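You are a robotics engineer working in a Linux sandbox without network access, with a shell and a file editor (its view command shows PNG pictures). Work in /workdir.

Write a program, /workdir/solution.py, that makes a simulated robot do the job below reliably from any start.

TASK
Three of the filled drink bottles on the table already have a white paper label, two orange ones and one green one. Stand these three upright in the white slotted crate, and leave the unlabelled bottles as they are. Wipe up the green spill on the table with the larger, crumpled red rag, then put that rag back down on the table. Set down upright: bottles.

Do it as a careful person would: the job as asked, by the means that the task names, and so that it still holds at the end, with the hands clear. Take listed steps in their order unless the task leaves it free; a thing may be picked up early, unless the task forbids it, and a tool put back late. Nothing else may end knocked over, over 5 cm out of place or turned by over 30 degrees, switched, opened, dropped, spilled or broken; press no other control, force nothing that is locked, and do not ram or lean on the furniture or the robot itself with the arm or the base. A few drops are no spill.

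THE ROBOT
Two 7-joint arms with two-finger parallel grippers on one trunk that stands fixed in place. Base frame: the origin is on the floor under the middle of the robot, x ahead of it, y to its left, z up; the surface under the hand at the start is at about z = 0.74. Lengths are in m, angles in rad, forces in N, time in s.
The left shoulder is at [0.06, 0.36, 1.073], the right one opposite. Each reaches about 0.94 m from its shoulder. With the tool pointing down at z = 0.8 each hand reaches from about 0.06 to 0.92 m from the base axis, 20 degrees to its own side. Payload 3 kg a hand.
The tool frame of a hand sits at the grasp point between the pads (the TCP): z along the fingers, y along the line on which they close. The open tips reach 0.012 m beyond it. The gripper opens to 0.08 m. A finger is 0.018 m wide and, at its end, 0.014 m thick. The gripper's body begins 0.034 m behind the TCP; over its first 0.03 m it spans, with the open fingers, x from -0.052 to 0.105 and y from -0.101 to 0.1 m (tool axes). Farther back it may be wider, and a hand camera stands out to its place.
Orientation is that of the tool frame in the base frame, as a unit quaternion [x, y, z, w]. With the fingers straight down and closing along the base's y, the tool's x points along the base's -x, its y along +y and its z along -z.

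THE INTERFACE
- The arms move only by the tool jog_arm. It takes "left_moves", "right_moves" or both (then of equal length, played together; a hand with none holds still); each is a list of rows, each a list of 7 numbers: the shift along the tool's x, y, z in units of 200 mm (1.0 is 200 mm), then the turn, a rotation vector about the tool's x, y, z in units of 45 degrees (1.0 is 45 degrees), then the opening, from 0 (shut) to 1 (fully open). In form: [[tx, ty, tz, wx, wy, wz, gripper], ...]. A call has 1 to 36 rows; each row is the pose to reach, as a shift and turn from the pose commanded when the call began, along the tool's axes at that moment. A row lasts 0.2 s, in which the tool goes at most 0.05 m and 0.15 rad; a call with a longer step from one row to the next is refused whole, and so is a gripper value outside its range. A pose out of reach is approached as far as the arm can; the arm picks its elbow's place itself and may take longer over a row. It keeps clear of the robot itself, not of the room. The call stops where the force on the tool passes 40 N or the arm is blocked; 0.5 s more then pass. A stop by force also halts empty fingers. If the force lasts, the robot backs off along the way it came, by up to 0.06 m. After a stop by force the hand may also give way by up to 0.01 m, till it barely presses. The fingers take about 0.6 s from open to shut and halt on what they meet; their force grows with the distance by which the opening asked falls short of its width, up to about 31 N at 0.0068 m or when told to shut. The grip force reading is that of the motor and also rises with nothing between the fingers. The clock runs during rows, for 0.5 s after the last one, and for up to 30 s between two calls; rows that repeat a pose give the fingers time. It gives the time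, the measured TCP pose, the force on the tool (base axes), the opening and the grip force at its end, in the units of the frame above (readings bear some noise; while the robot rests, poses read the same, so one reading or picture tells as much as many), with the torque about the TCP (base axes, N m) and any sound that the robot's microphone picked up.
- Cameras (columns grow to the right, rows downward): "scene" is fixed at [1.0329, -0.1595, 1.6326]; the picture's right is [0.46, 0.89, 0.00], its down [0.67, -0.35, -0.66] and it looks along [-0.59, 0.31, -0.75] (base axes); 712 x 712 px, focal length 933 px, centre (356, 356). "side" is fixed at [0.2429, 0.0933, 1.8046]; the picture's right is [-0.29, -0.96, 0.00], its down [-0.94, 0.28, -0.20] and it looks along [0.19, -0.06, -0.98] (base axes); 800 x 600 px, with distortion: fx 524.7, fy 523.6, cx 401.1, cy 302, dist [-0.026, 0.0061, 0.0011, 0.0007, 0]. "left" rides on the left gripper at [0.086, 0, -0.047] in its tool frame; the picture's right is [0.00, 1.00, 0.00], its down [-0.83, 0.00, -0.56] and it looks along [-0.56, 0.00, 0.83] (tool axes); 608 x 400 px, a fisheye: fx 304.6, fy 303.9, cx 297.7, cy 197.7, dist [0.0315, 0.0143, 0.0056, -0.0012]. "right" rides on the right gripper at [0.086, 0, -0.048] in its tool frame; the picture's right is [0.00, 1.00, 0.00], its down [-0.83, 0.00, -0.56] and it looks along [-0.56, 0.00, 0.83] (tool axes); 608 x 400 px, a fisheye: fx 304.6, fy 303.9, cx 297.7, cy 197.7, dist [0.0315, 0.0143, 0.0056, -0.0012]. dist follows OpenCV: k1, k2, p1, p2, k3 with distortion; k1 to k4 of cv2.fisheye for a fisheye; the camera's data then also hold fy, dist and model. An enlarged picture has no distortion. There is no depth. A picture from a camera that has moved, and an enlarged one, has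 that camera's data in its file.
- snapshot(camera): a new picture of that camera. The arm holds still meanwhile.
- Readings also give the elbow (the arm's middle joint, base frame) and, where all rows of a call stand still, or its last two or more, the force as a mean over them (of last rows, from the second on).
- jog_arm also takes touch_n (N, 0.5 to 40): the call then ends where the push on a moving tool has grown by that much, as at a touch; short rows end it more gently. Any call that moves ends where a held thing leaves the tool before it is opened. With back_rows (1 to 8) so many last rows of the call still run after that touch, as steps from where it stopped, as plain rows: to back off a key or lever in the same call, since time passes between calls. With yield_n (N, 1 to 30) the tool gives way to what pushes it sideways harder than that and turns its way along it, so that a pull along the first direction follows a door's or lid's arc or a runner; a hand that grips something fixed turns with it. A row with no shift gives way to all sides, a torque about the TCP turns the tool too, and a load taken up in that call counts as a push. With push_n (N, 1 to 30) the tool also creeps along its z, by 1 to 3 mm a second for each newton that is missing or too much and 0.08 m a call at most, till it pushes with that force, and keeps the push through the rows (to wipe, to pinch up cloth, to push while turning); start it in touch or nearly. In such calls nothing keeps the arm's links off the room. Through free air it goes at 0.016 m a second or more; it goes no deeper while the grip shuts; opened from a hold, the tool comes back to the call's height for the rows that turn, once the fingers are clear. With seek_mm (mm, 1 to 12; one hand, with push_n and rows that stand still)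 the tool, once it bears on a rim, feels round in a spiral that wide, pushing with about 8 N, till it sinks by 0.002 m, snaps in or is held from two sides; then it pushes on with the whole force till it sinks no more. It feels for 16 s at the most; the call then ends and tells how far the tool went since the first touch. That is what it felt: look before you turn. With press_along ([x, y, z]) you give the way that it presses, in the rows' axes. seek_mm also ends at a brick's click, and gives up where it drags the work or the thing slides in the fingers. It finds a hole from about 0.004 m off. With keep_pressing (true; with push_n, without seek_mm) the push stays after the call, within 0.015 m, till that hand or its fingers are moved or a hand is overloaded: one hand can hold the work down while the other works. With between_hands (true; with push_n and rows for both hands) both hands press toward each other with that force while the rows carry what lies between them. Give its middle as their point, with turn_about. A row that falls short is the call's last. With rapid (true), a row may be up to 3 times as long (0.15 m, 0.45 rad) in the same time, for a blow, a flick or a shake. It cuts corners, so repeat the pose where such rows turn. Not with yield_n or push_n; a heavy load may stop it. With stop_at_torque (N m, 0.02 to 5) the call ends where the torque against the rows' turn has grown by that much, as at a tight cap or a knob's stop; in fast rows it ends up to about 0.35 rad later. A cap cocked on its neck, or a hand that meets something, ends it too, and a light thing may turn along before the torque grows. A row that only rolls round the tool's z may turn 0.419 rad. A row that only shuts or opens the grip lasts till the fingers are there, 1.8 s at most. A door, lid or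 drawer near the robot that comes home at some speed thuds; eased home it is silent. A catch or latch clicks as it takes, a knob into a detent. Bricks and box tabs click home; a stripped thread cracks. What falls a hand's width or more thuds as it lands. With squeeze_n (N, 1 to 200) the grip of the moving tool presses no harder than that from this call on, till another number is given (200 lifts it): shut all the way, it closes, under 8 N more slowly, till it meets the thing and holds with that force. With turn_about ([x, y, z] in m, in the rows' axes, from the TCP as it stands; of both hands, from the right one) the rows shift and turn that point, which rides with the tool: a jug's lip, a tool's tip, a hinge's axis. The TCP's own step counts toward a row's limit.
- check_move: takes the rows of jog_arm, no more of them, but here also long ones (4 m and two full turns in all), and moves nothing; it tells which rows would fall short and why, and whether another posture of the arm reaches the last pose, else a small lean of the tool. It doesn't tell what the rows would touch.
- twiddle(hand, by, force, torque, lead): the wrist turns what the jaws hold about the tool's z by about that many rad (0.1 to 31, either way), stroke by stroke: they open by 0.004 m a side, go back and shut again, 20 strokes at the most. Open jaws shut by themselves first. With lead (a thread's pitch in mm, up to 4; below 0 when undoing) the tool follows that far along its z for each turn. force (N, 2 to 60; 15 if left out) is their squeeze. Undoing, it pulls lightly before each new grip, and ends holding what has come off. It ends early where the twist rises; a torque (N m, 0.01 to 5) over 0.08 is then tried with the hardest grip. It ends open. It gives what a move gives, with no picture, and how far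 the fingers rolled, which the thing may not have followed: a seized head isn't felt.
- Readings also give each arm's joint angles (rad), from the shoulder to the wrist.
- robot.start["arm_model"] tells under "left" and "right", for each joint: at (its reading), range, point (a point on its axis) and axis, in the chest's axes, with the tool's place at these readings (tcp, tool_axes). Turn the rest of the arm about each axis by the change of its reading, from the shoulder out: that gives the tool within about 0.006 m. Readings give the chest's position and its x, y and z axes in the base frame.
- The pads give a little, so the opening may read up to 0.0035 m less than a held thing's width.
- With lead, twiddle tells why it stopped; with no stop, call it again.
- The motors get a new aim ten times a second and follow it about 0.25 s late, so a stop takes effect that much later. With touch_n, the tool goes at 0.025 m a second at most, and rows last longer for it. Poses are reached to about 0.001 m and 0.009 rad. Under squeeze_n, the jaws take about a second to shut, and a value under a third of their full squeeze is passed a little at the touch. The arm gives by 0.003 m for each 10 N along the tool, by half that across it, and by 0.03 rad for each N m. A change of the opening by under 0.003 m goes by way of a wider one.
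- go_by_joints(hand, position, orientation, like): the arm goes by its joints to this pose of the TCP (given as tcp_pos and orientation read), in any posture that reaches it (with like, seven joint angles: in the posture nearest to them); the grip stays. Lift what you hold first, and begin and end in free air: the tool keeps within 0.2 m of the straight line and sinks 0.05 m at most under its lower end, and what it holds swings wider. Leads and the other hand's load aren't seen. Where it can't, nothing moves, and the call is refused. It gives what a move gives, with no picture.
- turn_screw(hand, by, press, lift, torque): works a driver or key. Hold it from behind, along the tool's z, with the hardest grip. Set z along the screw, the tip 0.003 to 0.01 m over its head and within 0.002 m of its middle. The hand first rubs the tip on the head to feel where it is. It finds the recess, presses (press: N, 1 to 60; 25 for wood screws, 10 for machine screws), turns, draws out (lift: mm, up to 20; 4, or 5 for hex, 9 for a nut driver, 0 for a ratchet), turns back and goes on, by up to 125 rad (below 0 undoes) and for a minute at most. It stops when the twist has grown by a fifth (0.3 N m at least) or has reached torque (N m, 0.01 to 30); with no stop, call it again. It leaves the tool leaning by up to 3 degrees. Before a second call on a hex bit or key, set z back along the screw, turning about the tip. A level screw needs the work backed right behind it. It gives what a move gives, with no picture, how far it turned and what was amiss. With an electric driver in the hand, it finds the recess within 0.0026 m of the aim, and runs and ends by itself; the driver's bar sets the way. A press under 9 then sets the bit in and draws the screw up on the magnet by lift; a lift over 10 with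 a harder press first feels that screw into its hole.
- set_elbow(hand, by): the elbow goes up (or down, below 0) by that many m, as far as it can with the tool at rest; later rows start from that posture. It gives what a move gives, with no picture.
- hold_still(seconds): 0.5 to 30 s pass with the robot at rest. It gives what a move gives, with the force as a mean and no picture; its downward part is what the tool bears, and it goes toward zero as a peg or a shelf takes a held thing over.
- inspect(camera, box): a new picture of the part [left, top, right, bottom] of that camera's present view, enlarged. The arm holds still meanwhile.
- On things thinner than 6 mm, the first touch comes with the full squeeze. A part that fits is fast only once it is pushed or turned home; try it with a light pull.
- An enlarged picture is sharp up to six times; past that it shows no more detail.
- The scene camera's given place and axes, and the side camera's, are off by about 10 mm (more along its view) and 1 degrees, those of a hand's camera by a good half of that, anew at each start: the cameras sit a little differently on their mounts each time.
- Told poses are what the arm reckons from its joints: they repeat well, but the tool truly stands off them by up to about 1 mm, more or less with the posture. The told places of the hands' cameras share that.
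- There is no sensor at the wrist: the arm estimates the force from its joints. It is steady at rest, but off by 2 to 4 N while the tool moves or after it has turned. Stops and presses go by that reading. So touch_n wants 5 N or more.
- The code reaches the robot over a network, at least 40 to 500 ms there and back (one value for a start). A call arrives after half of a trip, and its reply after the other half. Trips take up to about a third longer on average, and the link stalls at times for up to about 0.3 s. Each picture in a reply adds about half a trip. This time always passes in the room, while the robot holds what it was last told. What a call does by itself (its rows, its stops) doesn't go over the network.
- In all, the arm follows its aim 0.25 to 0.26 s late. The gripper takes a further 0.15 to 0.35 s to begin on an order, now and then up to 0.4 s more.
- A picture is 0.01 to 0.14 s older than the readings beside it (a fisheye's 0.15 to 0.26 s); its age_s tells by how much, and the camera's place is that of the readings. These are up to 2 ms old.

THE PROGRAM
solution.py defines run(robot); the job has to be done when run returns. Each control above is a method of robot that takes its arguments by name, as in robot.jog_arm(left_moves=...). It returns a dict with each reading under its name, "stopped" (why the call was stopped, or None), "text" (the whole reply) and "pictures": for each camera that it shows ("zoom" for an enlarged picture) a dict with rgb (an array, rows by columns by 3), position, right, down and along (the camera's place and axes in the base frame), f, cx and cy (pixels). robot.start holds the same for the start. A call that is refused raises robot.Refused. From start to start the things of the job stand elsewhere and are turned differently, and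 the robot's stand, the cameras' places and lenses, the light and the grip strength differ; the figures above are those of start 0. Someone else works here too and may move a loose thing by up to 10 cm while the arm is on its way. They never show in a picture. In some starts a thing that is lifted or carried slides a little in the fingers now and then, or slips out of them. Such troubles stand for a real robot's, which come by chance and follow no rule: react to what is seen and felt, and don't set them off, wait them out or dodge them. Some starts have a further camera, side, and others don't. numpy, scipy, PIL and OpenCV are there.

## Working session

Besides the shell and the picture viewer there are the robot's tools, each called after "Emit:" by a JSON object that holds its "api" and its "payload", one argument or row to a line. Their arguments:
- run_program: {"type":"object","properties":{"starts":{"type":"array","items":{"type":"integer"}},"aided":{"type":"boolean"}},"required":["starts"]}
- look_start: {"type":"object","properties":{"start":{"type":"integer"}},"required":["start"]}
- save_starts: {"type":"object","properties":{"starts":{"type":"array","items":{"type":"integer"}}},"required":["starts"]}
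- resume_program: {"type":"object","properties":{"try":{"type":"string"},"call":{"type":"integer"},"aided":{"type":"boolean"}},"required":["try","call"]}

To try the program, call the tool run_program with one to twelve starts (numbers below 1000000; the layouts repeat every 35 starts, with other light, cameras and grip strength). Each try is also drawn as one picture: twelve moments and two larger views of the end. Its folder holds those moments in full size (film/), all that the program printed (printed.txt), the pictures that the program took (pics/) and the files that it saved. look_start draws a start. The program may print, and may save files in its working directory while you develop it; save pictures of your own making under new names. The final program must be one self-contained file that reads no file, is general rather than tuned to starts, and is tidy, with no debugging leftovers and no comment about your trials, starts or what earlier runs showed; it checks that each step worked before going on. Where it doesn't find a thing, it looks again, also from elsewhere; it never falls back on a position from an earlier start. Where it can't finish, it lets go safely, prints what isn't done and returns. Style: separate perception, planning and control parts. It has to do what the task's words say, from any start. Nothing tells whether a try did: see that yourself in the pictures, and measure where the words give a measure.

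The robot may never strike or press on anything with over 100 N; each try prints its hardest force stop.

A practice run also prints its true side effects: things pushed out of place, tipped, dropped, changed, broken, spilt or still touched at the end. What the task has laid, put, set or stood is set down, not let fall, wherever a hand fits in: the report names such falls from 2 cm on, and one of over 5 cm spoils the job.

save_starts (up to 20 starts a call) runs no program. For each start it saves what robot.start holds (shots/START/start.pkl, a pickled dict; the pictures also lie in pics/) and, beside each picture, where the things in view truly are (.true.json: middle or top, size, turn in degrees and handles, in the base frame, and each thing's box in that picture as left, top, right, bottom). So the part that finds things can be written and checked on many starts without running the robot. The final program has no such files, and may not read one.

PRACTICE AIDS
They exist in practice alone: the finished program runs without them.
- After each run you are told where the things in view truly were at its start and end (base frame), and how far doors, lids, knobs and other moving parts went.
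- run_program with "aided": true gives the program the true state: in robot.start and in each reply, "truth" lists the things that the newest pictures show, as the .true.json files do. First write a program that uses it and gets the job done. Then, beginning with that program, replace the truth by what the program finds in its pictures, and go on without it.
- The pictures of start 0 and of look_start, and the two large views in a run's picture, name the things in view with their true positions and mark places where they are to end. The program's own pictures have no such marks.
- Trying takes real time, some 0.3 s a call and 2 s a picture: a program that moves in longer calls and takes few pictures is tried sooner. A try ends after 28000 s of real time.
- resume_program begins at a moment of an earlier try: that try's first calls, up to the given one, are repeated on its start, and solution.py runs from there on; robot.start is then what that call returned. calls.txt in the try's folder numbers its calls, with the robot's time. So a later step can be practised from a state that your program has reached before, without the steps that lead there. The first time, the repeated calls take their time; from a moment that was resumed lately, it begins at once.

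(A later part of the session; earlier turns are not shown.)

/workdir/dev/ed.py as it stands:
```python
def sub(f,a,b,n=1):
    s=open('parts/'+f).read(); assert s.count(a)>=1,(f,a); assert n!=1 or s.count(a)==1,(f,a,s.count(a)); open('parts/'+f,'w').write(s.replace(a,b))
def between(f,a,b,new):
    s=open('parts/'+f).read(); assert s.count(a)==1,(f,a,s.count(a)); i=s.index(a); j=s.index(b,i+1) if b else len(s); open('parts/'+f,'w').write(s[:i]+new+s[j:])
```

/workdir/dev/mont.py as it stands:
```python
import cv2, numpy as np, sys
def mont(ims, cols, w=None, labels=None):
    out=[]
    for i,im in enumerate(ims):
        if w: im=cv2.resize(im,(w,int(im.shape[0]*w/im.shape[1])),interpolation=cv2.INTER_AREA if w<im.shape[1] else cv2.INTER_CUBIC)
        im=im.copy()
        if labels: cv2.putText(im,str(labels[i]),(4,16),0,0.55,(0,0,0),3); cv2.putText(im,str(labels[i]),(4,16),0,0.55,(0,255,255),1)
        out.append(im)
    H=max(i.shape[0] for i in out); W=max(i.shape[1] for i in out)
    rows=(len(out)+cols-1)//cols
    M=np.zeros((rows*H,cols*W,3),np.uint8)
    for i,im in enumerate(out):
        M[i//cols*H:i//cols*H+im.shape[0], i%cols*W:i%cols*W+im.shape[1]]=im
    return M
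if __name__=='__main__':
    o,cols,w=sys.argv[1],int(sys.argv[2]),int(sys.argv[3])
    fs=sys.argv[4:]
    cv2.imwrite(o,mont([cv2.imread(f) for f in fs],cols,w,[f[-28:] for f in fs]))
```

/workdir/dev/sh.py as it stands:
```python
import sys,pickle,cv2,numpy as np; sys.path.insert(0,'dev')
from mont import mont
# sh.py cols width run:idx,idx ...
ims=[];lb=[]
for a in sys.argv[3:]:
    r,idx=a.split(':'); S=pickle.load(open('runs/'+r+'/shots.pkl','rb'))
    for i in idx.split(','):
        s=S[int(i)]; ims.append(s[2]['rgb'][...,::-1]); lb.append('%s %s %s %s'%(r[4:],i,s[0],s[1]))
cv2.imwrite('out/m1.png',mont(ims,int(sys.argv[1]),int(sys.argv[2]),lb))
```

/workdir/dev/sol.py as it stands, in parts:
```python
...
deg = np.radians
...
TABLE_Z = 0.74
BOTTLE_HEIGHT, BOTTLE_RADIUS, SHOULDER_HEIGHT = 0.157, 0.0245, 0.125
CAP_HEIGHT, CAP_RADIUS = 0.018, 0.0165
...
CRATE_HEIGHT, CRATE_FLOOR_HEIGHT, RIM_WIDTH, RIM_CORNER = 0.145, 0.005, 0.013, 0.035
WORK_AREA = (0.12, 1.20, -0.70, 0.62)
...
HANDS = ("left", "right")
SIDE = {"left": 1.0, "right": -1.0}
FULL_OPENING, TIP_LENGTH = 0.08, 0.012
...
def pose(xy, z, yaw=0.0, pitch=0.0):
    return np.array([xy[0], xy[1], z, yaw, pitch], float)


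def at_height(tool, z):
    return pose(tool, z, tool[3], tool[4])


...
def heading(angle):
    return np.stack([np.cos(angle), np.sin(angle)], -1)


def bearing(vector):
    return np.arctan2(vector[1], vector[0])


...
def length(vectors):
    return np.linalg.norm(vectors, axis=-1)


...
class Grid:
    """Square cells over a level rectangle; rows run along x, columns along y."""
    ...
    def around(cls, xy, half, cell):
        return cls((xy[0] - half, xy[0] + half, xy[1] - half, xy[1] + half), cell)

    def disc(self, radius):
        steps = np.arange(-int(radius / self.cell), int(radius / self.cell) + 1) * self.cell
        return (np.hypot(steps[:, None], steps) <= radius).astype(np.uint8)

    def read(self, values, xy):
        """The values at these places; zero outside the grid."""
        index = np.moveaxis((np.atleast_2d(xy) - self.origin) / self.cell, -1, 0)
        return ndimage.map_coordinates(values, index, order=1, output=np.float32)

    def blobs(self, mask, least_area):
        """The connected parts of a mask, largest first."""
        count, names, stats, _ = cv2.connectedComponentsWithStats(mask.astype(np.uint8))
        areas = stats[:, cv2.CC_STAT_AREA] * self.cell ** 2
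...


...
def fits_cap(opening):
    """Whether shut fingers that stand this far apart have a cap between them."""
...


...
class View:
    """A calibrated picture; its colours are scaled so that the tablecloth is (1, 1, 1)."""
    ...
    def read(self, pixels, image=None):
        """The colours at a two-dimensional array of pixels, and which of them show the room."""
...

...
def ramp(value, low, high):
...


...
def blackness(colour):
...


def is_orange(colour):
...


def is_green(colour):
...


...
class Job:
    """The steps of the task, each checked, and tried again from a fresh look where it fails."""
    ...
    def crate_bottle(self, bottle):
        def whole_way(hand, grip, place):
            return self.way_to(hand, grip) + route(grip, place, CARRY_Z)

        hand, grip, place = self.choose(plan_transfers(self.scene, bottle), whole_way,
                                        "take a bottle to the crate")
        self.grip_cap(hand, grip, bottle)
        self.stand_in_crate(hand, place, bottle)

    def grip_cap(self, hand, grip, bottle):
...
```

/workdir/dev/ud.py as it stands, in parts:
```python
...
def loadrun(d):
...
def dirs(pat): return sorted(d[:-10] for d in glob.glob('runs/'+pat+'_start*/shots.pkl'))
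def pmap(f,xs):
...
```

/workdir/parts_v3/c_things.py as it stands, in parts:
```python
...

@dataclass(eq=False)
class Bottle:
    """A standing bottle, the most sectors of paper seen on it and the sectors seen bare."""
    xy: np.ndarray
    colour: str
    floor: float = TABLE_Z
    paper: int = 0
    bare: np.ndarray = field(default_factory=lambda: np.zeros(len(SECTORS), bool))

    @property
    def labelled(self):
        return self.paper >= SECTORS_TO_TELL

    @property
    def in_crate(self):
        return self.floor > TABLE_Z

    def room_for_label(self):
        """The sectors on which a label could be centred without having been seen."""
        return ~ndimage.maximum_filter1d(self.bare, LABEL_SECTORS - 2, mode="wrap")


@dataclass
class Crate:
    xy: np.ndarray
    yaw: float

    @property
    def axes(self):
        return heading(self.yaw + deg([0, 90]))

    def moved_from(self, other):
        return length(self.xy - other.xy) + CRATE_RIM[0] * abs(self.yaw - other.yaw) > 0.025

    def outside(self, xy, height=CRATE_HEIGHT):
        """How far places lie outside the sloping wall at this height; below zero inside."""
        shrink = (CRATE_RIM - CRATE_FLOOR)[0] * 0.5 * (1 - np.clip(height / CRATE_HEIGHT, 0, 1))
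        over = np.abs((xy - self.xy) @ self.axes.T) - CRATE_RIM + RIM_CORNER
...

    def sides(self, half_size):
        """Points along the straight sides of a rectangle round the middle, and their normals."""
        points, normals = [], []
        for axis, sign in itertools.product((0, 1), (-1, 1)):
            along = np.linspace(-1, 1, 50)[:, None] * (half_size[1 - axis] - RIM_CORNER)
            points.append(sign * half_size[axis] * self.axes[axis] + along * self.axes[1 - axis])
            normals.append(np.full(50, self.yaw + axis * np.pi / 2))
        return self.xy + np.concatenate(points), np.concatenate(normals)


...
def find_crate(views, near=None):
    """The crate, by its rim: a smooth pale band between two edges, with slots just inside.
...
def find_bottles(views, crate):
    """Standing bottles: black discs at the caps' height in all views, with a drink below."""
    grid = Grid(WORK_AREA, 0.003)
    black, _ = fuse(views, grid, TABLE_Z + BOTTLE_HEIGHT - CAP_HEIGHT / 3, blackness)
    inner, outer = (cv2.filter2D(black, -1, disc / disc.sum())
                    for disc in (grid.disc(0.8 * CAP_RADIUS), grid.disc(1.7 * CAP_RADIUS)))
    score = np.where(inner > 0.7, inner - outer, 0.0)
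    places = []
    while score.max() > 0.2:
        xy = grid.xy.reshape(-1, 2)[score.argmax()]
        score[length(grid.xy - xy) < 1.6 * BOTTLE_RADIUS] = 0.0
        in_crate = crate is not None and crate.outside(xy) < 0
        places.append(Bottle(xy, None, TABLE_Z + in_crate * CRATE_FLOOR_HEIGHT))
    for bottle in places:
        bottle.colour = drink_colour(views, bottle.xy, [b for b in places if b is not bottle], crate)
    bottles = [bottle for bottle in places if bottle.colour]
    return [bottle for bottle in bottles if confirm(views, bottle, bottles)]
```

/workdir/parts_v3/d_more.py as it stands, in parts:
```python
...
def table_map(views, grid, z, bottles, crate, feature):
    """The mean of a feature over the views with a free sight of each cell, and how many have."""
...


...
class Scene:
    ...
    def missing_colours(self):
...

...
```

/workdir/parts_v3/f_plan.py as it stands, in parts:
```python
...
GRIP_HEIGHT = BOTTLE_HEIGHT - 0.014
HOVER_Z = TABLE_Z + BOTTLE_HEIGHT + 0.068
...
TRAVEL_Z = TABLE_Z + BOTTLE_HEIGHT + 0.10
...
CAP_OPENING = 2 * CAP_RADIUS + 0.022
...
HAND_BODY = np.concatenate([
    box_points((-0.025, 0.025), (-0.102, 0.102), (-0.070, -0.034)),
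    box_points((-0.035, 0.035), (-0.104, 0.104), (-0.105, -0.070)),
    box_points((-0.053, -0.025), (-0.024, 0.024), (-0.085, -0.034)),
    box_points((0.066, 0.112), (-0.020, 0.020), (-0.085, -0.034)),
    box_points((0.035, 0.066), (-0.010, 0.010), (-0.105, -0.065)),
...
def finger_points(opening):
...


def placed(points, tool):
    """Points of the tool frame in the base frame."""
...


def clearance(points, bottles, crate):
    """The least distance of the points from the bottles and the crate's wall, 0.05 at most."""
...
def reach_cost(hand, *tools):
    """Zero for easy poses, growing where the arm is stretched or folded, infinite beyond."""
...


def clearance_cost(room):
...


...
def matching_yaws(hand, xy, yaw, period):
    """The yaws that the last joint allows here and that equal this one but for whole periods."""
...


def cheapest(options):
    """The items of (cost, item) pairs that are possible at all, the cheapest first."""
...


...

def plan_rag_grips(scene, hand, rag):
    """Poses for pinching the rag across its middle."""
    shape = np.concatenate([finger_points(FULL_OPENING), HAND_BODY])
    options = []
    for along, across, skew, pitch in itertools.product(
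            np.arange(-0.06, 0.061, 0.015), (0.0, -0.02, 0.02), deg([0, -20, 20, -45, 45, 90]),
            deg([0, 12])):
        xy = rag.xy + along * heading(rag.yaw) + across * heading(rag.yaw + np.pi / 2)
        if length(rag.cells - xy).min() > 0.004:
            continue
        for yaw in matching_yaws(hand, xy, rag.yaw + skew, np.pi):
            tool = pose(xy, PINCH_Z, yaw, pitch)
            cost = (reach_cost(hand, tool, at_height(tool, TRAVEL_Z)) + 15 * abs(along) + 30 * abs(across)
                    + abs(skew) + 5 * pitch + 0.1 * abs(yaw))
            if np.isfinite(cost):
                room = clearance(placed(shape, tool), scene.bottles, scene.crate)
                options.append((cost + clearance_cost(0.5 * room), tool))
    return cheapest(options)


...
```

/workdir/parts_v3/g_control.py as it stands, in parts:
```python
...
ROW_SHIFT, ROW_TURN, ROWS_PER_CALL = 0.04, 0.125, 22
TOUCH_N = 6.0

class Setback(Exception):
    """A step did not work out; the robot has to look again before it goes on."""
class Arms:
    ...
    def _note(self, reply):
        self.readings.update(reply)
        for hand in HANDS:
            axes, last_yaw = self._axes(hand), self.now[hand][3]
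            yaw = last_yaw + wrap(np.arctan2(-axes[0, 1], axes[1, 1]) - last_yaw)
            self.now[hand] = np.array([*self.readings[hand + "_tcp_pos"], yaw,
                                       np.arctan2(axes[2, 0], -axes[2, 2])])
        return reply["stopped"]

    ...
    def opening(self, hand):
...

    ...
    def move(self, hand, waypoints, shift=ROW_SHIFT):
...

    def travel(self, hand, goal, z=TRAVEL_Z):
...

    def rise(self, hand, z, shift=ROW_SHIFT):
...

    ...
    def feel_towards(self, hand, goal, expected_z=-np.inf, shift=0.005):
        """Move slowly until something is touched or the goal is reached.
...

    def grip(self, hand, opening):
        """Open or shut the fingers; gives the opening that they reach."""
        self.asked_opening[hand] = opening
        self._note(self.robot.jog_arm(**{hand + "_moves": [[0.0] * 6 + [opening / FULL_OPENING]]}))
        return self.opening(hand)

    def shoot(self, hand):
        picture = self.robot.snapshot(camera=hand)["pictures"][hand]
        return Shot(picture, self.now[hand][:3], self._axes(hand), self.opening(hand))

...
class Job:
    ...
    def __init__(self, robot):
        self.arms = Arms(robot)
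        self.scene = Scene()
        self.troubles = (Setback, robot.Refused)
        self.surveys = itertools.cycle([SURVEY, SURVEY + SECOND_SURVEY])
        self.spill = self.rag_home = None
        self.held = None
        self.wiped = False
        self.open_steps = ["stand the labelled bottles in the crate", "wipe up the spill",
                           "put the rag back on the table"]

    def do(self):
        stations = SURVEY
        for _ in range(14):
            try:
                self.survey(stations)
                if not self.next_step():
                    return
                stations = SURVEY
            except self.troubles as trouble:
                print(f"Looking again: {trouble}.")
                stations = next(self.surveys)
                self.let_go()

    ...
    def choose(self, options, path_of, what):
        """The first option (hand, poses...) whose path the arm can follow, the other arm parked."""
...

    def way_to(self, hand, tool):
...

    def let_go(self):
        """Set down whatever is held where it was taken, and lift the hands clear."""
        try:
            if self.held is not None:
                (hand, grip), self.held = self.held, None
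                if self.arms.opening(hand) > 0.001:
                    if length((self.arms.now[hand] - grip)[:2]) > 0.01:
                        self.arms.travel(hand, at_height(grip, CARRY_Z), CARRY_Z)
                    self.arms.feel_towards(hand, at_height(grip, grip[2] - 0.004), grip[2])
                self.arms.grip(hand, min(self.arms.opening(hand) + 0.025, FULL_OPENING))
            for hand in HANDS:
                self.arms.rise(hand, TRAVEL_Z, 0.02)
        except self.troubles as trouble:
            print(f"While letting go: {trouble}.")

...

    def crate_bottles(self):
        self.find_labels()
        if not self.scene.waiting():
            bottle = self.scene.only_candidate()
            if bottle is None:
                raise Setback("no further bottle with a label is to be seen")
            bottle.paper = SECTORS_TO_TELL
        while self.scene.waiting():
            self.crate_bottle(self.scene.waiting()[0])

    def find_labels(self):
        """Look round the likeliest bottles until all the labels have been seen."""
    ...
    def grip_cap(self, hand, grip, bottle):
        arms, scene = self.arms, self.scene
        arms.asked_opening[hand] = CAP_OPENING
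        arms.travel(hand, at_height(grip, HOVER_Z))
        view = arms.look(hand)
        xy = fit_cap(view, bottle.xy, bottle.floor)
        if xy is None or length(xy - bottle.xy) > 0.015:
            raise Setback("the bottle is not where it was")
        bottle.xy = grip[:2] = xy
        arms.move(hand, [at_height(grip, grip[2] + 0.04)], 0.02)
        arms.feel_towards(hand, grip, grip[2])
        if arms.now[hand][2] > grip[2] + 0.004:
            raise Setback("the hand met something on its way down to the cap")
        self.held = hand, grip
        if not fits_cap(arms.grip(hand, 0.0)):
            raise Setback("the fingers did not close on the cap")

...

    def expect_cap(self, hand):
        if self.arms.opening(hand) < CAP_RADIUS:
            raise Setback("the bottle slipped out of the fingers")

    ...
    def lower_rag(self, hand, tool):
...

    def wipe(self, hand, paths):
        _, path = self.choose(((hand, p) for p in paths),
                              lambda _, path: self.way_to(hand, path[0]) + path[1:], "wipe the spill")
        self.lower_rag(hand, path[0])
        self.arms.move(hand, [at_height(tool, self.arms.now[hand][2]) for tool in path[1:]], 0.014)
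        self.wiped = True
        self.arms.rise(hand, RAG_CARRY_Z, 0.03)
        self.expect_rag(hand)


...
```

Emit:
{"api": "run_program", "payload": {
  "starts": [176,184,202,207]
}}

```text
start 176: the program ran to its end; ended at 92 s after 63 calls; force stops 0; side effects: cold bottle was dropped, not set down; cold bottle was dropped, not set down; labelled bottle was dropped, not set down; labelled bottle was let fall 8 cm into its place; labelled bottle was let fall 16 cm into its place; labelled bottle was let fall 18 cm into its place; picture: runs/013_start176/film.png
truly, at the start (base frame, m): labelled bottle middle [0.45, 0.128, 0.817], turned 147.0 degrees; white crate top [0.766, 0.171, 0.745], turned -90.0 degrees; labelled bottle middle [0.389, 0.229, 0.817], turned -4.0 degrees; labelled bottle middle [0.671, -0.07, 0.817], turned 122.0 degrees; large rag middle [0.528, -0.06, 0.751], its own corners [[0.488, 0.037, 0.74], [0.545, -0.155, 0.74], [0.597, -0.135, 0.74], [0.542, 0.039, 0.74]], 43% lying open; white work table top [0.637, -0.134, 0.74], turned -90.0 degrees; bottle cap middle [0.389, 0.229, 0.888], turned -4.0 degrees; bottle cap middle [0.45, 0.128, 0.888], turned 147.0 degrees; bottle cap middle [0.671, -0.07, 0.888], turned 122.0 degrees; paper label middle [0.576, -0.225, 0.75], its own corners [[0.555, -0.242, 0.756], [0.56, -0.203, 0.756], [0.598, -0.207, 0.746], [0.593, -0.247, 0.745]], 100% lying open; glue cap middle [0.511, -0.321, 0.753], turned -57.0 degrees; paper label middle [0.59, -0.202, 0.751], its own corners [[0.566, -0.191, 0.761], [0.602, -0.176, 0.752], [0.616, -0.213, 0.746], [0.578, -0.227, 0.749]], 100% lying open; paper label middle [0.592, -0.192, 0.751], its own corners [[0.607, -0.215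, 0.745], [0.615, -0.176, 0.748], [0.578, -0.17, 0.762], [0.568, -0.207, 0.753]], 100% lying open; paper label middle [0.587, -0.256, 0.748], its own corners [[0.566, -0.238, 0.753], [0.57, -0.278, 0.753], [0.609, -0.274, 0.746], [0.604, -0.234, 0.743]], 100% lying open; paper label middle [0.595, -0.269, 0.748], its own corners [[0.571, -0.254, 0.751], [0.581, -0.293, 0.753], [0.619, -0.283, 0.746], [0.609, -0.244, 0.745]], 100% lying open; paper label middle [0.604, -0.243, 0.745], its own corners [[0.616, -0.269, 0.744], [0.579, -0.255, 0.75], [0.593, -0.218, 0.746], [0.63, -0.232, 0.743]], 100% lying open
truly, at the end (base frame, m): labelled bottle middle [0.45, 0.129, 0.817], turned 148.0 degrees; white crate top [0.766, 0.171, 0.745], turned -90.0 degrees; labelled bottle middle [0.445, 0.235, 0.817], turned -5.0 degrees; labelled bottle middle [0.628, 0.091, 0.822], turned 120.0 degrees; large rag middle [0.528, -0.06, 0.751], its own corners [[0.488, 0.037, 0.74], [0.545, -0.155, 0.74], [0.597, -0.135, 0.74], [0.542, 0.039, 0.74]], 43% lying open; white work table top [0.637, -0.134, 0.74], turned -90.0 degrees; bottle cap middle [0.445, 0.235, 0.888], turned -5.0 degrees; bottle cap middle [0.45, 0.129, 0.888], turned 148.0 degrees; bottle cap middle [0.628, 0.091, 0.893], turned 120.0 degrees

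start 184: the program ran to its end; ended at 107 s after 69 calls; force stops 0; side effects: labelled bottle was dropped, not set down; cold bottle was dropped, not set down; cold bottle was dropped, not set down; labelled bottle was let fall 7 cm into its place; labelled bottle was let fall 18 cm into its place; labelled bottle was let fall 15 cm into its place; picture: runs/013_start184/film.png
truly, at the start (base frame, m): labelled bottle middle [0.363, -0.091, 0.817], turned -52.0 degrees; white crate top [0.866, 0.171, 0.745], turned -90.0 degrees; labelled bottle middle [0.35, 0.23, 0.817], turned -81.0 degrees; labelled bottle middle [0.776, -0.063, 0.817], turned 107.0 degrees; large rag middle [0.628, -0.06, 0.751], its own corners [[0.588, 0.037, 0.74], [0.645, -0.155, 0.74], [0.697, -0.135, 0.74], [0.642, 0.039, 0.74]], 43% lying open; white work table top [0.737, -0.134, 0.74], turned -90.0 degrees; bottle cap middle [0.35, 0.23, 0.888], turned -81.0 degrees; bottle cap middle [0.363, -0.091, 0.888], turned -52.0 degrees; glue cap middle [0.611, -0.321, 0.753], turned -57.0 degrees; paper label middle [0.676, -0.225, 0.75], its own corners [[0.655, -0.242, 0.756], [0.66, -0.203, 0.756], [0.698, -0.207, 0.746], [0.693, -0.247, 0.745]], 100% lying open; paper label middle [0.69, -0.202, 0.751], its own corners [[0.666, -0.191, 0.761], [0.702, -0.176, 0.752], [0.716, -0.213, 0.746], [0.678, -0.227, 0.749]], 100% lying open; paper label middle [0.687, -0.256, 0.748], its own corners [[0.666, -0.238, 0.753], [0.67, -0.278, 0.753], [0.709, -0.274, 0.746], [0.704, -0.234, 0.743]], 100% lying open; paper label middle [0.692, -0.192, 0.751], its own corners [[0.707, -0.215, 0.745], [0.715, -0.176, 0.748], [0.678, -0.17, 0.762], [0.668, -0.207, 0.753]],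 100% lying open; paper label middle [0.695, -0.269, 0.748], its own corners [[0.671, -0.254, 0.751], [0.681, -0.293, 0.753], [0.719, -0.283, 0.746], [0.709, -0.244, 0.745]], 100% lying open; paper label middle [0.704, -0.243, 0.745], its own corners [[0.716, -0.269, 0.744], [0.679, -0.255, 0.75], [0.693, -0.218, 0.746], [0.73, -0.232, 0.743]], 100% lying open; paper label middle [0.703, -0.282, 0.749], its own corners [[0.715, -0.257, 0.746], [0.678, -0.269, 0.752], [0.692, -0.306, 0.757], [0.728, -0.295, 0.746]], 100% lying open
truly, at the end (base frame, m): labelled bottle middle [0.362, -0.091, 0.817], turned -52.0 degrees; white crate top [0.866, 0.171, 0.745], turned -90.0 degrees; labelled bottle middle [0.418, 0.232, 0.817], turned -81.0 degrees; labelled bottle middle [0.728, 0.093, 0.822], turned 149.0 degrees; large rag middle [0.628, -0.06, 0.751], its own corners [[0.588, 0.037, 0.74], [0.645, -0.155, 0.74], [0.697, -0.135, 0.74], [0.642, 0.039, 0.74]], 43% lying open; white work table top [0.737, -0.134, 0.74], turned -90.0 degrees; bottle cap middle [0.418, 0.232, 0.888], turned -81.0 degrees; bottle cap middle [0.362, -0.091, 0.888], turned -52.0 degrees

start 202: the program ran to its end; ended at 95 s after 66 calls; force stops 0; side effects: cold bottle tipped; cold bottle was dropped, not set down; cold bottle was dropped, not set down; labelled bottle was dropped, not set down; labelled bottle was let fall 8 cm into its place; labelled bottle was let fall 16 cm into its place; picture: runs/013_start202/film.png
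truly, at the start (base frame, m): labelled bottle middle [0.39, 0.126, 0.817], turned -137.0 degrees; white crate top [0.866, 0.122, 0.745], turned -90.0 degrees; labelled bottle middle [0.508, 0.001, 0.817], turned 60.0 degrees; labelled bottle middle [0.78, -0.12, 0.817], turned 152.0 degrees; large rag middle [0.628, -0.11, 0.751], its own corners [[0.588, -0.013, 0.74], [0.645, -0.205, 0.74], [0.697, -0.185, 0.74], [0.642, -0.011, 0.74]], 43% lying open; white work table top [0.738, -0.183, 0.74], turned -90.0 degrees; bottle cap middle [0.508, 0.001, 0.888], turned 60.0 degrees; bottle cap middle [0.39, 0.126, 0.888], turned -137.0 degrees; glue cap middle [0.611, -0.371, 0.753], turned -56.0 degrees; paper label middle [0.676, -0.275, 0.75], its own corners [[0.655, -0.292, 0.756], [0.66, -0.252, 0.756], [0.698, -0.257, 0.746], [0.693, -0.297, 0.745]], 100% lying open; paper label middle [0.687, -0.306, 0.748], its own corners [[0.666, -0.288, 0.753], [0.67, -0.328, 0.753], [0.709, -0.323, 0.746], [0.704, -0.284, 0.743]], 100% lying open; paper label middle [0.695, -0.318, 0.748], its own corners [[0.671, -0.304, 0.751], [0.681, -0.342, 0.753], [0.719, -0.333, 0.746], [0.709, -0.294, 0.745]], 100% lying open; paper label middle [0.69, -0.251, 0.751], its own corners [[0.666, -0.241, 0.761], [0.702, -0.226, 0.752], [0.716, -0.262, 0.746], [0.678, -0.277, 0.749]], 100% lying open; paper label middle [0.703, -0.332, 0.749], its own corners [[0.715, -0.307, 0.746], [0.678, -0.319, 0.752], [0.692, -0.356, 0.757], [0.728, -0.344, 0.746]], 100% lying open; paper label middle [0.692, -0.241, 0.751], its own corners [[0.707, -0.265, 0.745], [0.715, -0.226, 0.748], [0.678, -0.219, 0.762], [0.668, -0.257, 0.753]], 100% lying open; paper label middle [0.706, -0.337, 0.748],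 its own corners [[0.733, -0.343, 0.744], [0.712, -0.31, 0.743], [0.679, -0.331, 0.751], [0.701, -0.365, 0.753]], 100% lying open
truly, at the end (base frame, m): labelled bottle middle [0.523, 0.087, 0.764], turned -113.0 degrees; white crate top [0.866, 0.122, 0.745], turned -90.0 degrees; labelled bottle middle [0.509, 0.0, 0.817], turned 60.0 degrees; labelled bottle middle [0.728, 0.047, 0.822], turned 165.0 degrees; large rag middle [0.628, -0.11, 0.751], its own corners [[0.588, -0.013, 0.74], [0.645, -0.205, 0.74], [0.697, -0.185, 0.74], [0.642, -0.011, 0.74]], 43% lying open; white work table top [0.738, -0.183, 0.74], turned -90.0 degrees; bottle cap middle [0.509, 0.0, 0.888], turned 60.0 degrees

start 207: the program ran to its end; ended at 75 s after 57 calls; force stops 0; side effects: cold bottle was dropped, not set down; cold bottle was dropped, not set down; labelled bottle was dropped, not set down; labelled bottle was let fall 9 cm into its place; labelled bottle was let fall 19 cm into its place; labelled bottle was let fall 18 cm into its place; picture: runs/013_start207/film.png
truly, at the start (base frame, m): labelled bottle middle [0.39, -0.087, 0.817], turned -32.0 degrees; white crate top [0.766, 0.171, 0.745], turned -90.0 degrees; labelled bottle middle [0.326, 0.191, 0.817], turned 37.0 degrees; labelled bottle middle [0.666, -0.077, 0.817], turned -99.0 degrees; large rag middle [0.528, -0.06, 0.751], its own corners [[0.488, 0.037, 0.74], [0.545, -0.155, 0.74], [0.597, -0.135, 0.74], [0.542, 0.039, 0.74]], 43% lying open; white work table top [0.637, -0.134, 0.74], turned -90.0 degrees; bottle cap middle [0.326, 0.191, 0.888], turned 37.0 degrees; bottle cap middle [0.666, -0.077, 0.888], turned -99.0 degrees; bottle cap middle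 [0.39, -0.087, 0.888], turned -32.0 degrees; bottle cap middle [0.787, -0.316, 0.888], turned 98.0 degrees; glue cap middle [0.511, -0.321, 0.753], turned -57.0 degrees; paper label middle [0.576, -0.225, 0.75], its own corners [[0.555, -0.242, 0.756], [0.56, -0.203, 0.756], [0.598, -0.207, 0.746], [0.593, -0.247, 0.745]], 100% lying open; paper label middle [0.587, -0.256, 0.748], its own corners [[0.566, -0.238, 0.753], [0.57, -0.278, 0.753], [0.609, -0.274, 0.746], [0.604, -0.234, 0.743]], 100% lying open; paper label middle [0.595, -0.269, 0.748], its own corners [[0.571, -0.254, 0.751], [0.581, -0.293, 0.753], [0.619, -0.283, 0.746], [0.609, -0.244, 0.745]], 100% lying open; paper label middle [0.603, -0.282, 0.749], its own corners [[0.615, -0.257, 0.746], [0.578, -0.269, 0.752], [0.592, -0.306, 0.757], [0.628, -0.295, 0.746]], 100% lying open; paper label middle [0.606, -0.287, 0.748], its own corners [[0.633, -0.294, 0.744], [0.612, -0.26, 0.743], [0.579, -0.281, 0.751], [0.601, -0.315, 0.753]], 100% lying open
truly, at the end (base frame, m): labelled bottle middle [0.389, -0.087, 0.817], turned -32.0 degrees; white crate top [0.766, 0.171, 0.745], turned -90.0 degrees; labelled bottle middle [0.399, 0.185, 0.817], turned 37.0 degrees; labelled bottle middle [0.619, 0.094, 0.822], turned -100.0 degrees; large rag middle [0.528, -0.06, 0.751], its own corners [[0.488, 0.037, 0.74], [0.545, -0.155, 0.74], [0.597, -0.135, 0.74], [0.542, 0.039, 0.74]], 43% lying open; white work table top [0.637, -0.134, 0.74], turned -90.0 degrees; bottle cap middle [0.399, 0.185, 0.888], turned 37.0 degrees; bottle cap middle [0.389, -0.087, 0.888], turned -32.0 degrees; bottle cap middle [0.619, 0.094, 0.893], turned -100.0 degrees
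truly, parts that move: twist knob turns from -360 (shut) to 720 (open) degrees: 0 at the start, 0 to 0 on the way, 0 at the end
```

```bash
cd /workdir && grep snap runs/013_start202/printed.txt | tail -12 | awk '{printf "%s ",$4}'; n=$(grep -c snap runs/013_start202/printed.txt); python3 dev/sh.py 3 500 013_start202:$((n-12)),$((n-11)),$((n-8)),$((n-6)),$((n-4)),$((n-2))
```

```text
11 12 13 14 15 16 17 18 19 20 21 22 
```

View /workdir/out/m1.png

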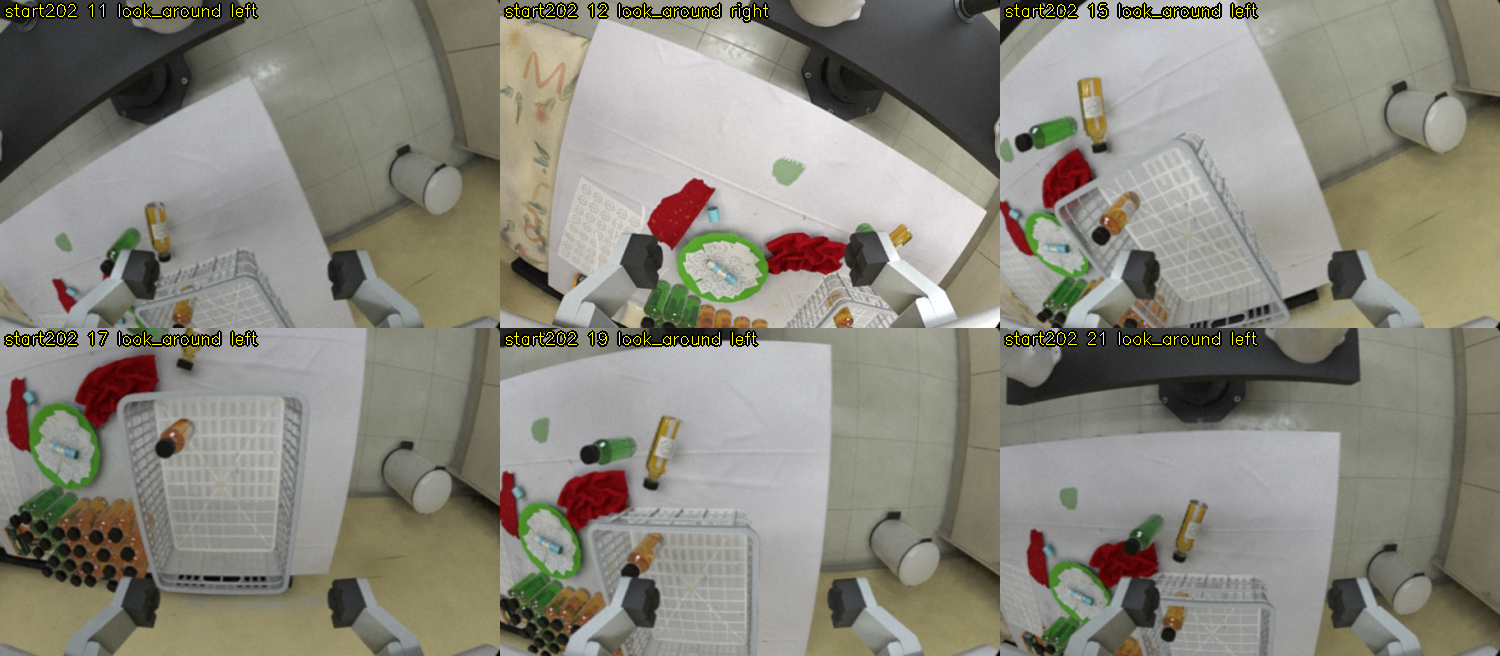

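```bash
cd /workdir && cat > /tmp/e.py <<'EOF'
import sys; sys.path.insert(0,'dev')
from ed import *
sub('d_more.py','''@dataclass
class Patch:''','''@dataclass
class FallenBottle:
    """A bottle on its side: where its cap lies, and the way from its foot to the cap."""
    xy: np.ndarray
    yaw: float
    floor: float


def bottle_features(colour):
    return np.array([blackness(colour), is_orange(colour) | is_green(colour)])


def find_fallen_bottle(views, bottles, crate):
    """A black cap just above the table with a strip of drink behind it; None if there is none."""
    grid = Grid(WORK_AREA, 0.002)
    (black, drink), count = table_map(views, grid, TABLE_Z + BOTTLE_RADIUS, bottles, crate,
                                      bottle_features)
    mask = cv2.morphologyEx(((black > 0.6) & (count > 1)).astype(np.uint8),
                            cv2.MORPH_OPEN, grid.disc(0.005))
    caps = [grid.xy[blob].mean(0) for blob in grid.blobs(mask, CAP_RADIUS * CAP_HEIGHT)
            if np.ptp(grid.xy[blob], axis=0).max() < 3.5 * CAP_RADIUS]

    def drink_along(bottle, offsets):
        strip = itertools.product(np.linspace(-0.03, -GRIP_HEIGHT, 20), offsets * BOTTLE_RADIUS)
        return grid.read(drink, bottle.xy + list(strip) @ heading(bottle.yaw + deg([0, 90]))).mean()

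    def score(bottle):
        return (drink_along(bottle, np.linspace(-0.9, 0.9, 7))
                - drink_along(bottle, np.array([-1.4, -1.1, 1.1, 1.4])))

    guesses = [FallenBottle(xy, yaw, crate.floor_at(xy))
               for xy in caps for yaw in deg(np.arange(0, 360, 2))]
    return max((guess for guess in guesses if score(guess) > 0.35), key=score, default=None)


@dataclass
class Patch:''')
sub('c_things.py','''    def sides(self, half_size):''','''    def floor_at(self, xy):
        """The height on which a thing stands at this place."""
        return TABLE_Z + CRATE_FLOOR_HEIGHT * (self.outside(xy) < 0)

    def sides(self, half_size):''')
sub('c_things.py','''        in_crate = crate is not None and crate.outside(xy) < 0
        places.append(Bottle(xy, None, TABLE_Z + in_crate * CRATE_FLOOR_HEIGHT))
''','''        places.append(Bottle(xy, None, crate.floor_at(xy) if crate else TABLE_Z))
''')
sub('f_plan.py','''def plan_rag_grips(''','''def plan_raisings(scene, fallen):
    """Ways (hand, path) to swing a fallen bottle up by its cap, about the edge of its foot."""
    shape = np.concatenate([finger_points(CAP_OPENING), HAND_BODY])
    arc = (GRIP_HEIGHT + 1j * BOTTLE_RADIUS) * np.exp(1j * deg(np.arange(0, 91, 10))) - GRIP_HEIGHT
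    options = []
    for hand, pitch in itertools.product(HANDS, deg([0, 15, 30, 40, -12])):
        for yaw in matching_yaws(hand, fallen.xy, fallen.yaw, np.pi):
            path = [pose(fallen.xy + point.real * heading(fallen.yaw), fallen.floor + point.imag,
                         yaw, pitch) for point in arc]
            way_down = np.linspace(at_height(path[0], HOVER_Z), path[0], 6)
            room = min(clearance(placed(shape, tool), scene.bottles, scene.crate)
                       for tool in [*way_down, *path])
            cost = reach_cost(hand, *path) + clearance_cost(room) + abs(pitch) + 0.15 * abs(yaw)
            options.append((cost + ramp(-SIDE[hand] * fallen.xy[1], 0.0, 0.5), (hand, path)))
    return cheapest(options)


def plan_rag_grips(''')
sub('g_control.py','TOUCH_N = 6.0','TOUCH_N, FIRM_GRIP_N, SWIVEL_GRIP_N = 6.0, 200.0, 5.0')
between('g_control.py','    def grip(self, hand, opening):','    def shoot(','''    def grip(self, hand, opening, force=FIRM_GRIP_N):
        """Open or shut the fingers; gives the opening that they reach."""
        self.asked_opening[hand] = opening
        rows = {hand + "_moves": [[0.0] * 6 + [opening / FULL_OPENING]]}
        self._note(self.robot.jog_arm(**rows, squeeze_n=force))
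        return self.opening(hand)

''')
sub('g_control.py','''    def crate_bottles(self):
        self.find_labels()
''','''    def crate_bottles(self):
        if self.bottle_handled and self.scene.missing_colours():
            fallen = find_fallen_bottle(self.scene.views, self.scene.bottles, self.scene.crate)
            if fallen is not None:
                return self.raise_bottle(fallen)
        self.find_labels()
''')
sub('g_control.py','        self.wiped = False\n','        self.bottle_handled = self.wiped = False\n')
sub('g_control.py','''        bottle.xy = grip[:2] = xy
''','''        bottle.xy = grip[:2] = xy
        self.bottle_handled = True
''')
sub('g_control.py','''    def expect_cap(self, hand):''','''    def raise_bottle(self, fallen):
        """Hold the cap so lightly that it swivels in the fingers, and swing the bottle upright."""
        arms = self.arms
        hand, path = self.choose(plan_raisings(self.scene, fallen), self.way_along,
                                 "stand a fallen bottle up")
        arms.asked_opening[hand] = CAP_OPENING
        arms.travel(hand, at_height(path[0], HOVER_Z))
        arms.feel_towards(hand, path[0], path[0][2])
        if arms.now[hand][2] > path[0][2] + 0.008:
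            raise Setback("the hand met something on its way down to the fallen bottle")
        if not fits_cap(arms.grip(hand, 0.0, SWIVEL_GRIP_N)):
            raise Setback("the fingers did not close on the fallen bottle's cap")
        arms.move(hand, path[1:], 0.01)
        arms.grip(hand, CAP_OPENING)
        arms.rise(hand, TRAVEL_Z, 0.025)

    def expect_cap(self, hand):''')
sub('g_control.py','''    def let_go(self):''','''    def way_along(self, hand, path):
        return self.way_to(hand, path[0]) + path[1:]

    def let_go(self):''')
between('g_control.py','''        _, path = self.choose(((hand, p) for p in paths),''','        self.lower_rag(hand, path[0])','''        _, path = self.choose(((hand, p) for p in paths), self.way_along, "wipe the spill")
''')
between('g_control.py','''                self.arms.grip(hand, min(self.arms.opening(hand) + 0.025''','''        except self.troubles as trouble:
            print(f"While''','''            for hand in HANDS:
                if self.arms.asked_opening[hand] == 0.0:
                    self.arms.grip(hand, min(self.arms.opening(hand) + 0.025, FULL_OPENING))
                self.arms.rise(hand, TRAVEL_Z, 0.02)
''')
EOF
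python3 /tmp/e.py && sh dev/build.sh && cat > dev/t_fall.py <<'EOF'
from ud import *
def one(d):
    s,L=loadrun(d); o=[]
    groups=[];cur=[]
    for l in L+[('x',)]:
        if l[0]=='look_around': cur.append(l)
        elif cur: groups.append(cur); cur=[]
    for G in [g for g in groups if len(g)>=6][SL]:
        V=[View(l[2],l[3]) for l in G[-6:]]; C=find_crate(V); B=find_bottles(V,C); t=time.time(); f=find_fallen_bottle(V,B,C)
        o.append('-' if f is None else 'cap %s yaw %.0f mid %s (%.1fs)'%(f.xy.round(3),np.degrees(f.yaw),(f.xy-0.071*heading(f.yaw)).round(3),time.time()-t))
    return '%d %s'%(s,' | '.join(o))
SL=eval(sys.argv[1])
if __name__=='__main__':
    for p in sys.argv[2:]: print('; '.join(pmap(one,dirs(p))))
EOF
python3 dev/t_fall.py 'slice(None)' 013 011 010
```

```text
176 - | cap [ 0.98  -0.474] yaw 10 mid [ 0.91  -0.486] (0.5s); 184 cap [ 1.068 -0.475] yaw 4 mid [ 0.997 -0.48 ] (0.5s) | cap [ 1.068 -0.475] yaw 8 mid [ 0.998 -0.485] (0.5s); 202 - | cap [0.592 0.06 ] yaw 338 mid [0.526 0.087] (0.4s); 207 cap [ 0.97 -0.47] yaw 10 mid [ 0.9   -0.482] (0.5s) | cap [ 0.971 -0.47 ] yaw 8 mid [ 0.901 -0.48 ] (0.5s)
1004 cap [ 1.013 -0.422] yaw 10 mid [ 0.943 -0.434] (0.5s) | cap [ 1.012 -0.424] yaw 8 mid [ 0.942 -0.434] (0.5s) | cap [ 1.014 -0.422] yaw 10 mid [ 0.944 -0.434] (0.5s); 14008 - | cap [ 0.972 -0.483] yaw 2 mid [ 0.901 -0.486] (0.5s) | cap [ 0.967 -0.476] yaw 10 mid [ 0.898 -0.488] (0.5s); 210009 - | - | -; 350031 - | cap [ 1.027 -0.481] yaw 10 mid [ 0.957 -0.494] (0.5s) | -; 35027 - | - | -; 3520 cap [ 1.016 -0.427] yaw 12 mid [ 0.947 -0.441] (0.5s) | cap [ 1.016 -0.426] yaw 8 mid [ 0.946 -0.436] (0.4s) | cap [ 1.017 -0.427] yaw 12 mid [ 0.948 -0.442] (0.4s); 490010 cap [ 1.064 -0.475] yaw 8 mid [ 0.994 -0.485] (0.5s) | cap [ 1.063 -0.475]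 yaw 10 mid [ 0.993 -0.487] (0.5s) | cap [ 1.064 -0.475] yaw 10 mid [ 0.994 -0.488] (0.5s); 700032 - | - | -; 70028 - | - | cap [ 0.97  -0.472] yaw 8 mid [ 0.9   -0.482] (0.4s); 7025 - | - | -; 840023 - | - | -; 999984 - | - | -
146 cap [ 1.018 -0.426] yaw 12 mid [ 0.949 -0.441] (0.5s) | cap [ 1.019 -0.426] yaw 8 mid [ 0.949 -0.436] (0.5s) | cap [ 1.019 -0.426] yaw 12 mid [ 0.949 -0.441] (0.4s); 148 - | - | -; 149 - | cap [ 1.081 -0.481] yaw 6 mid [ 1.011 -0.488] (0.5s) | -; 150 cap [ 1.044 -0.644] yaw 274 mid [ 1.039 -0.574] (0.6s) | - | -; 152 cap [ 1.068 -0.471] yaw 10 mid [ 0.998 -0.484] (0.5s) | cap [ 1.068 -0.47 ] yaw 8 mid [ 0.998 -0.48 ] (0.5s) | cap [ 1.068 -0.47 ] yaw 8 mid [ 0.998 -0.48 ] (0.6s); 156 cap [ 1.069 -0.525] yaw 4 mid [ 0.999 -0.53 ] (0.5s) | - | -; 157 - | - | -; 159 - | - | -; 160 cap [ 1.018 -0.425] yaw 8 mid [ 0.948 -0.435] (0.5s) | cap [ 1.019 -0.427] yaw 8 mid [ 0.949 -0.436] (0.5s) | cap [ 1.019 -0.427] yaw 6 mid [ 0.949 -0.434] (0.5s); 161 - | - | -; 162 - | - | -; 163 - | - | -
```

```bash
cd /workdir && cat > /tmp/e.py <<'EOF'
import sys; sys.path.insert(0,'dev')
from ed import *
sub('d_more.py','''def find_fallen_bottle(views, bottles, crate):
    """A black cap just above the table with a strip of drink behind it; None if there is none."""
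    grid = Grid(WORK_AREA, 0.002)''','''def find_fallen_bottle(views, bottles, crate, near):
    """A black cap just above the table with a strip of drink behind it; None if there is none."""
    grid = Grid.around(near, 0.38, 0.002)''')
sub('g_control.py','''        if self.bottle_handled and self.scene.missing_colours():
            fallen = find_fallen_bottle(self.scene.views, self.scene.bottles, self.scene.crate)
''','''        scene = self.scene
        if self.last_way is not None and scene.missing_colours():
            fallen = find_fallen_bottle(scene.views, scene.bottles, scene.crate, self.last_way)
''')
sub('g_control.py','        self.bottle_handled = self.wiped = False\n','        self.last_way = None\n        self.wiped = False\n')
sub('g_control.py','''        self.bottle_handled = True
''','')
sub('g_control.py','''        self.grip_cap(hand, grip, bottle)
''','''        self.last_way = (grip + place)[:2] / 2
        self.grip_cap(hand, grip, bottle)
''')
EOF
python3 /tmp/e.py && cat > dev/x_troubleC.py <<'EOF'

# ---------------- dev: faked toppling
_N={}
def _nth(k):
    _N[k]=_N.get(k,0)+1; return _N[k]
def _topple(self,hand,xy,want):
    a=self.arms; sc=self.scene
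    def room(t):
        P=xy+np.linspace(0.03,0.2,8)[:,None]*heading(t)
        return min(cdist(P,[b.xy for b in sc.bottles if length(b.xy-xy)>0.02]).min()-0.03,np.abs(sc.crate.outside(P)).min(),P[:,0].min()-(sc.crate.xy[0]-0.53),0.08)+0.01*np.cos(t-want)
    t=max(deg(np.arange(0,360,10)),key=room); print('FAKE topple towards',np.degrees(t))
    h=a.now[hand].copy(); a.grip(hand,0.05); a.grip(hand,0.0,4.0)
    arc=(GRIP_HEIGHT+1j*BOTTLE_RADIUS)*np.exp(1j*deg(np.arange(80,39,-10)))+BOTTLE_RADIUS
    a.move(hand,[pose(xy+p.real*heading(t),h[2]-GRIP_HEIGHT+p.imag,h[3],h[4]) for p in arc],0.01); a.grip(hand,0.08); self.held=None
    raise Setback('fake: toppled')
_sic=Job.stand_in_crate
def _sic2(self,hand,place,b):
    n=_nth('sic'); a=self.arms; rng=np.random.default_rng(int(b.xy[0]*1e5))
    if n in(3,5): _topple(self,hand,b.xy,rng.uniform(0,6.28))
    _sic(self,hand,place,b)
    if n==1:
        a.move(hand,[place],0.015); _topple(self,hand,b.xy,bearing(self.scene.crate.xy-b.xy))
Job.stand_in_crate=_sic2
_rb=Job.raise_bottle
def _rb2(self,f): print('RAISE',f); _rb(self,f)
Job.raise_bottle=_rb2
def _stop(self,*a): raise KeyboardInterrupt
Job.use_rag=_stop
_run0=_run
def _run(robot):
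    try: _run0(robot)
    except KeyboardInterrupt: pass
EOF
sh dev/build.sh dev/x_troubleC.py; sed -n '/def let_go/,/def find_labels/p' dev/sol.py
```

```text
    def let_go(self):
        """Set down whatever is held where it was taken, and lift the hands clear."""
        try:
            if self.held is not None:
                (hand, grip), self.held = self.held, None
                if self.arms.opening(hand) > 0.001:
                    if length((self.arms.now[hand] - grip)[:2]) > 0.01:
                        self.arms.travel(hand, at_height(grip, CARRY_Z), CARRY_Z)
                    self.arms.feel_towards(hand, at_height(grip, grip[2] - 0.004), grip[2])
            for hand in HANDS:
                if self.arms.asked_opening[hand] == 0.0:
                    self.arms.grip(hand, min(self.arms.opening(hand) + 0.025, FULL_OPENING))
                self.arms.rise(hand, TRAVEL_Z, 0.02)
        except self.troubles as trouble:
            print(f"While letting go: {trouble}.")

    # The bottles

    def crate_bottles(self):
        scene = self.scene
        if self.last_way is not None and scene.missing_colours():
            fallen = find_fallen_bottle(scene.views, scene.bottles, scene.crate, self.last_way)
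            if fallen is not None:
                return self.raise_bottle(fallen)
        self.find_labels()
        if not self.scene.waiting():
            bottle = self.scene.only_candidate()
            if bottle is None:
                raise Setback("no further bottle with a label is to be seen")
            bottle.paper = SECTORS_TO_TELL
        while self.scene.waiting():
            self.crate_bottle(self.scene.waiting()[0])

    def find_labels(self):
```

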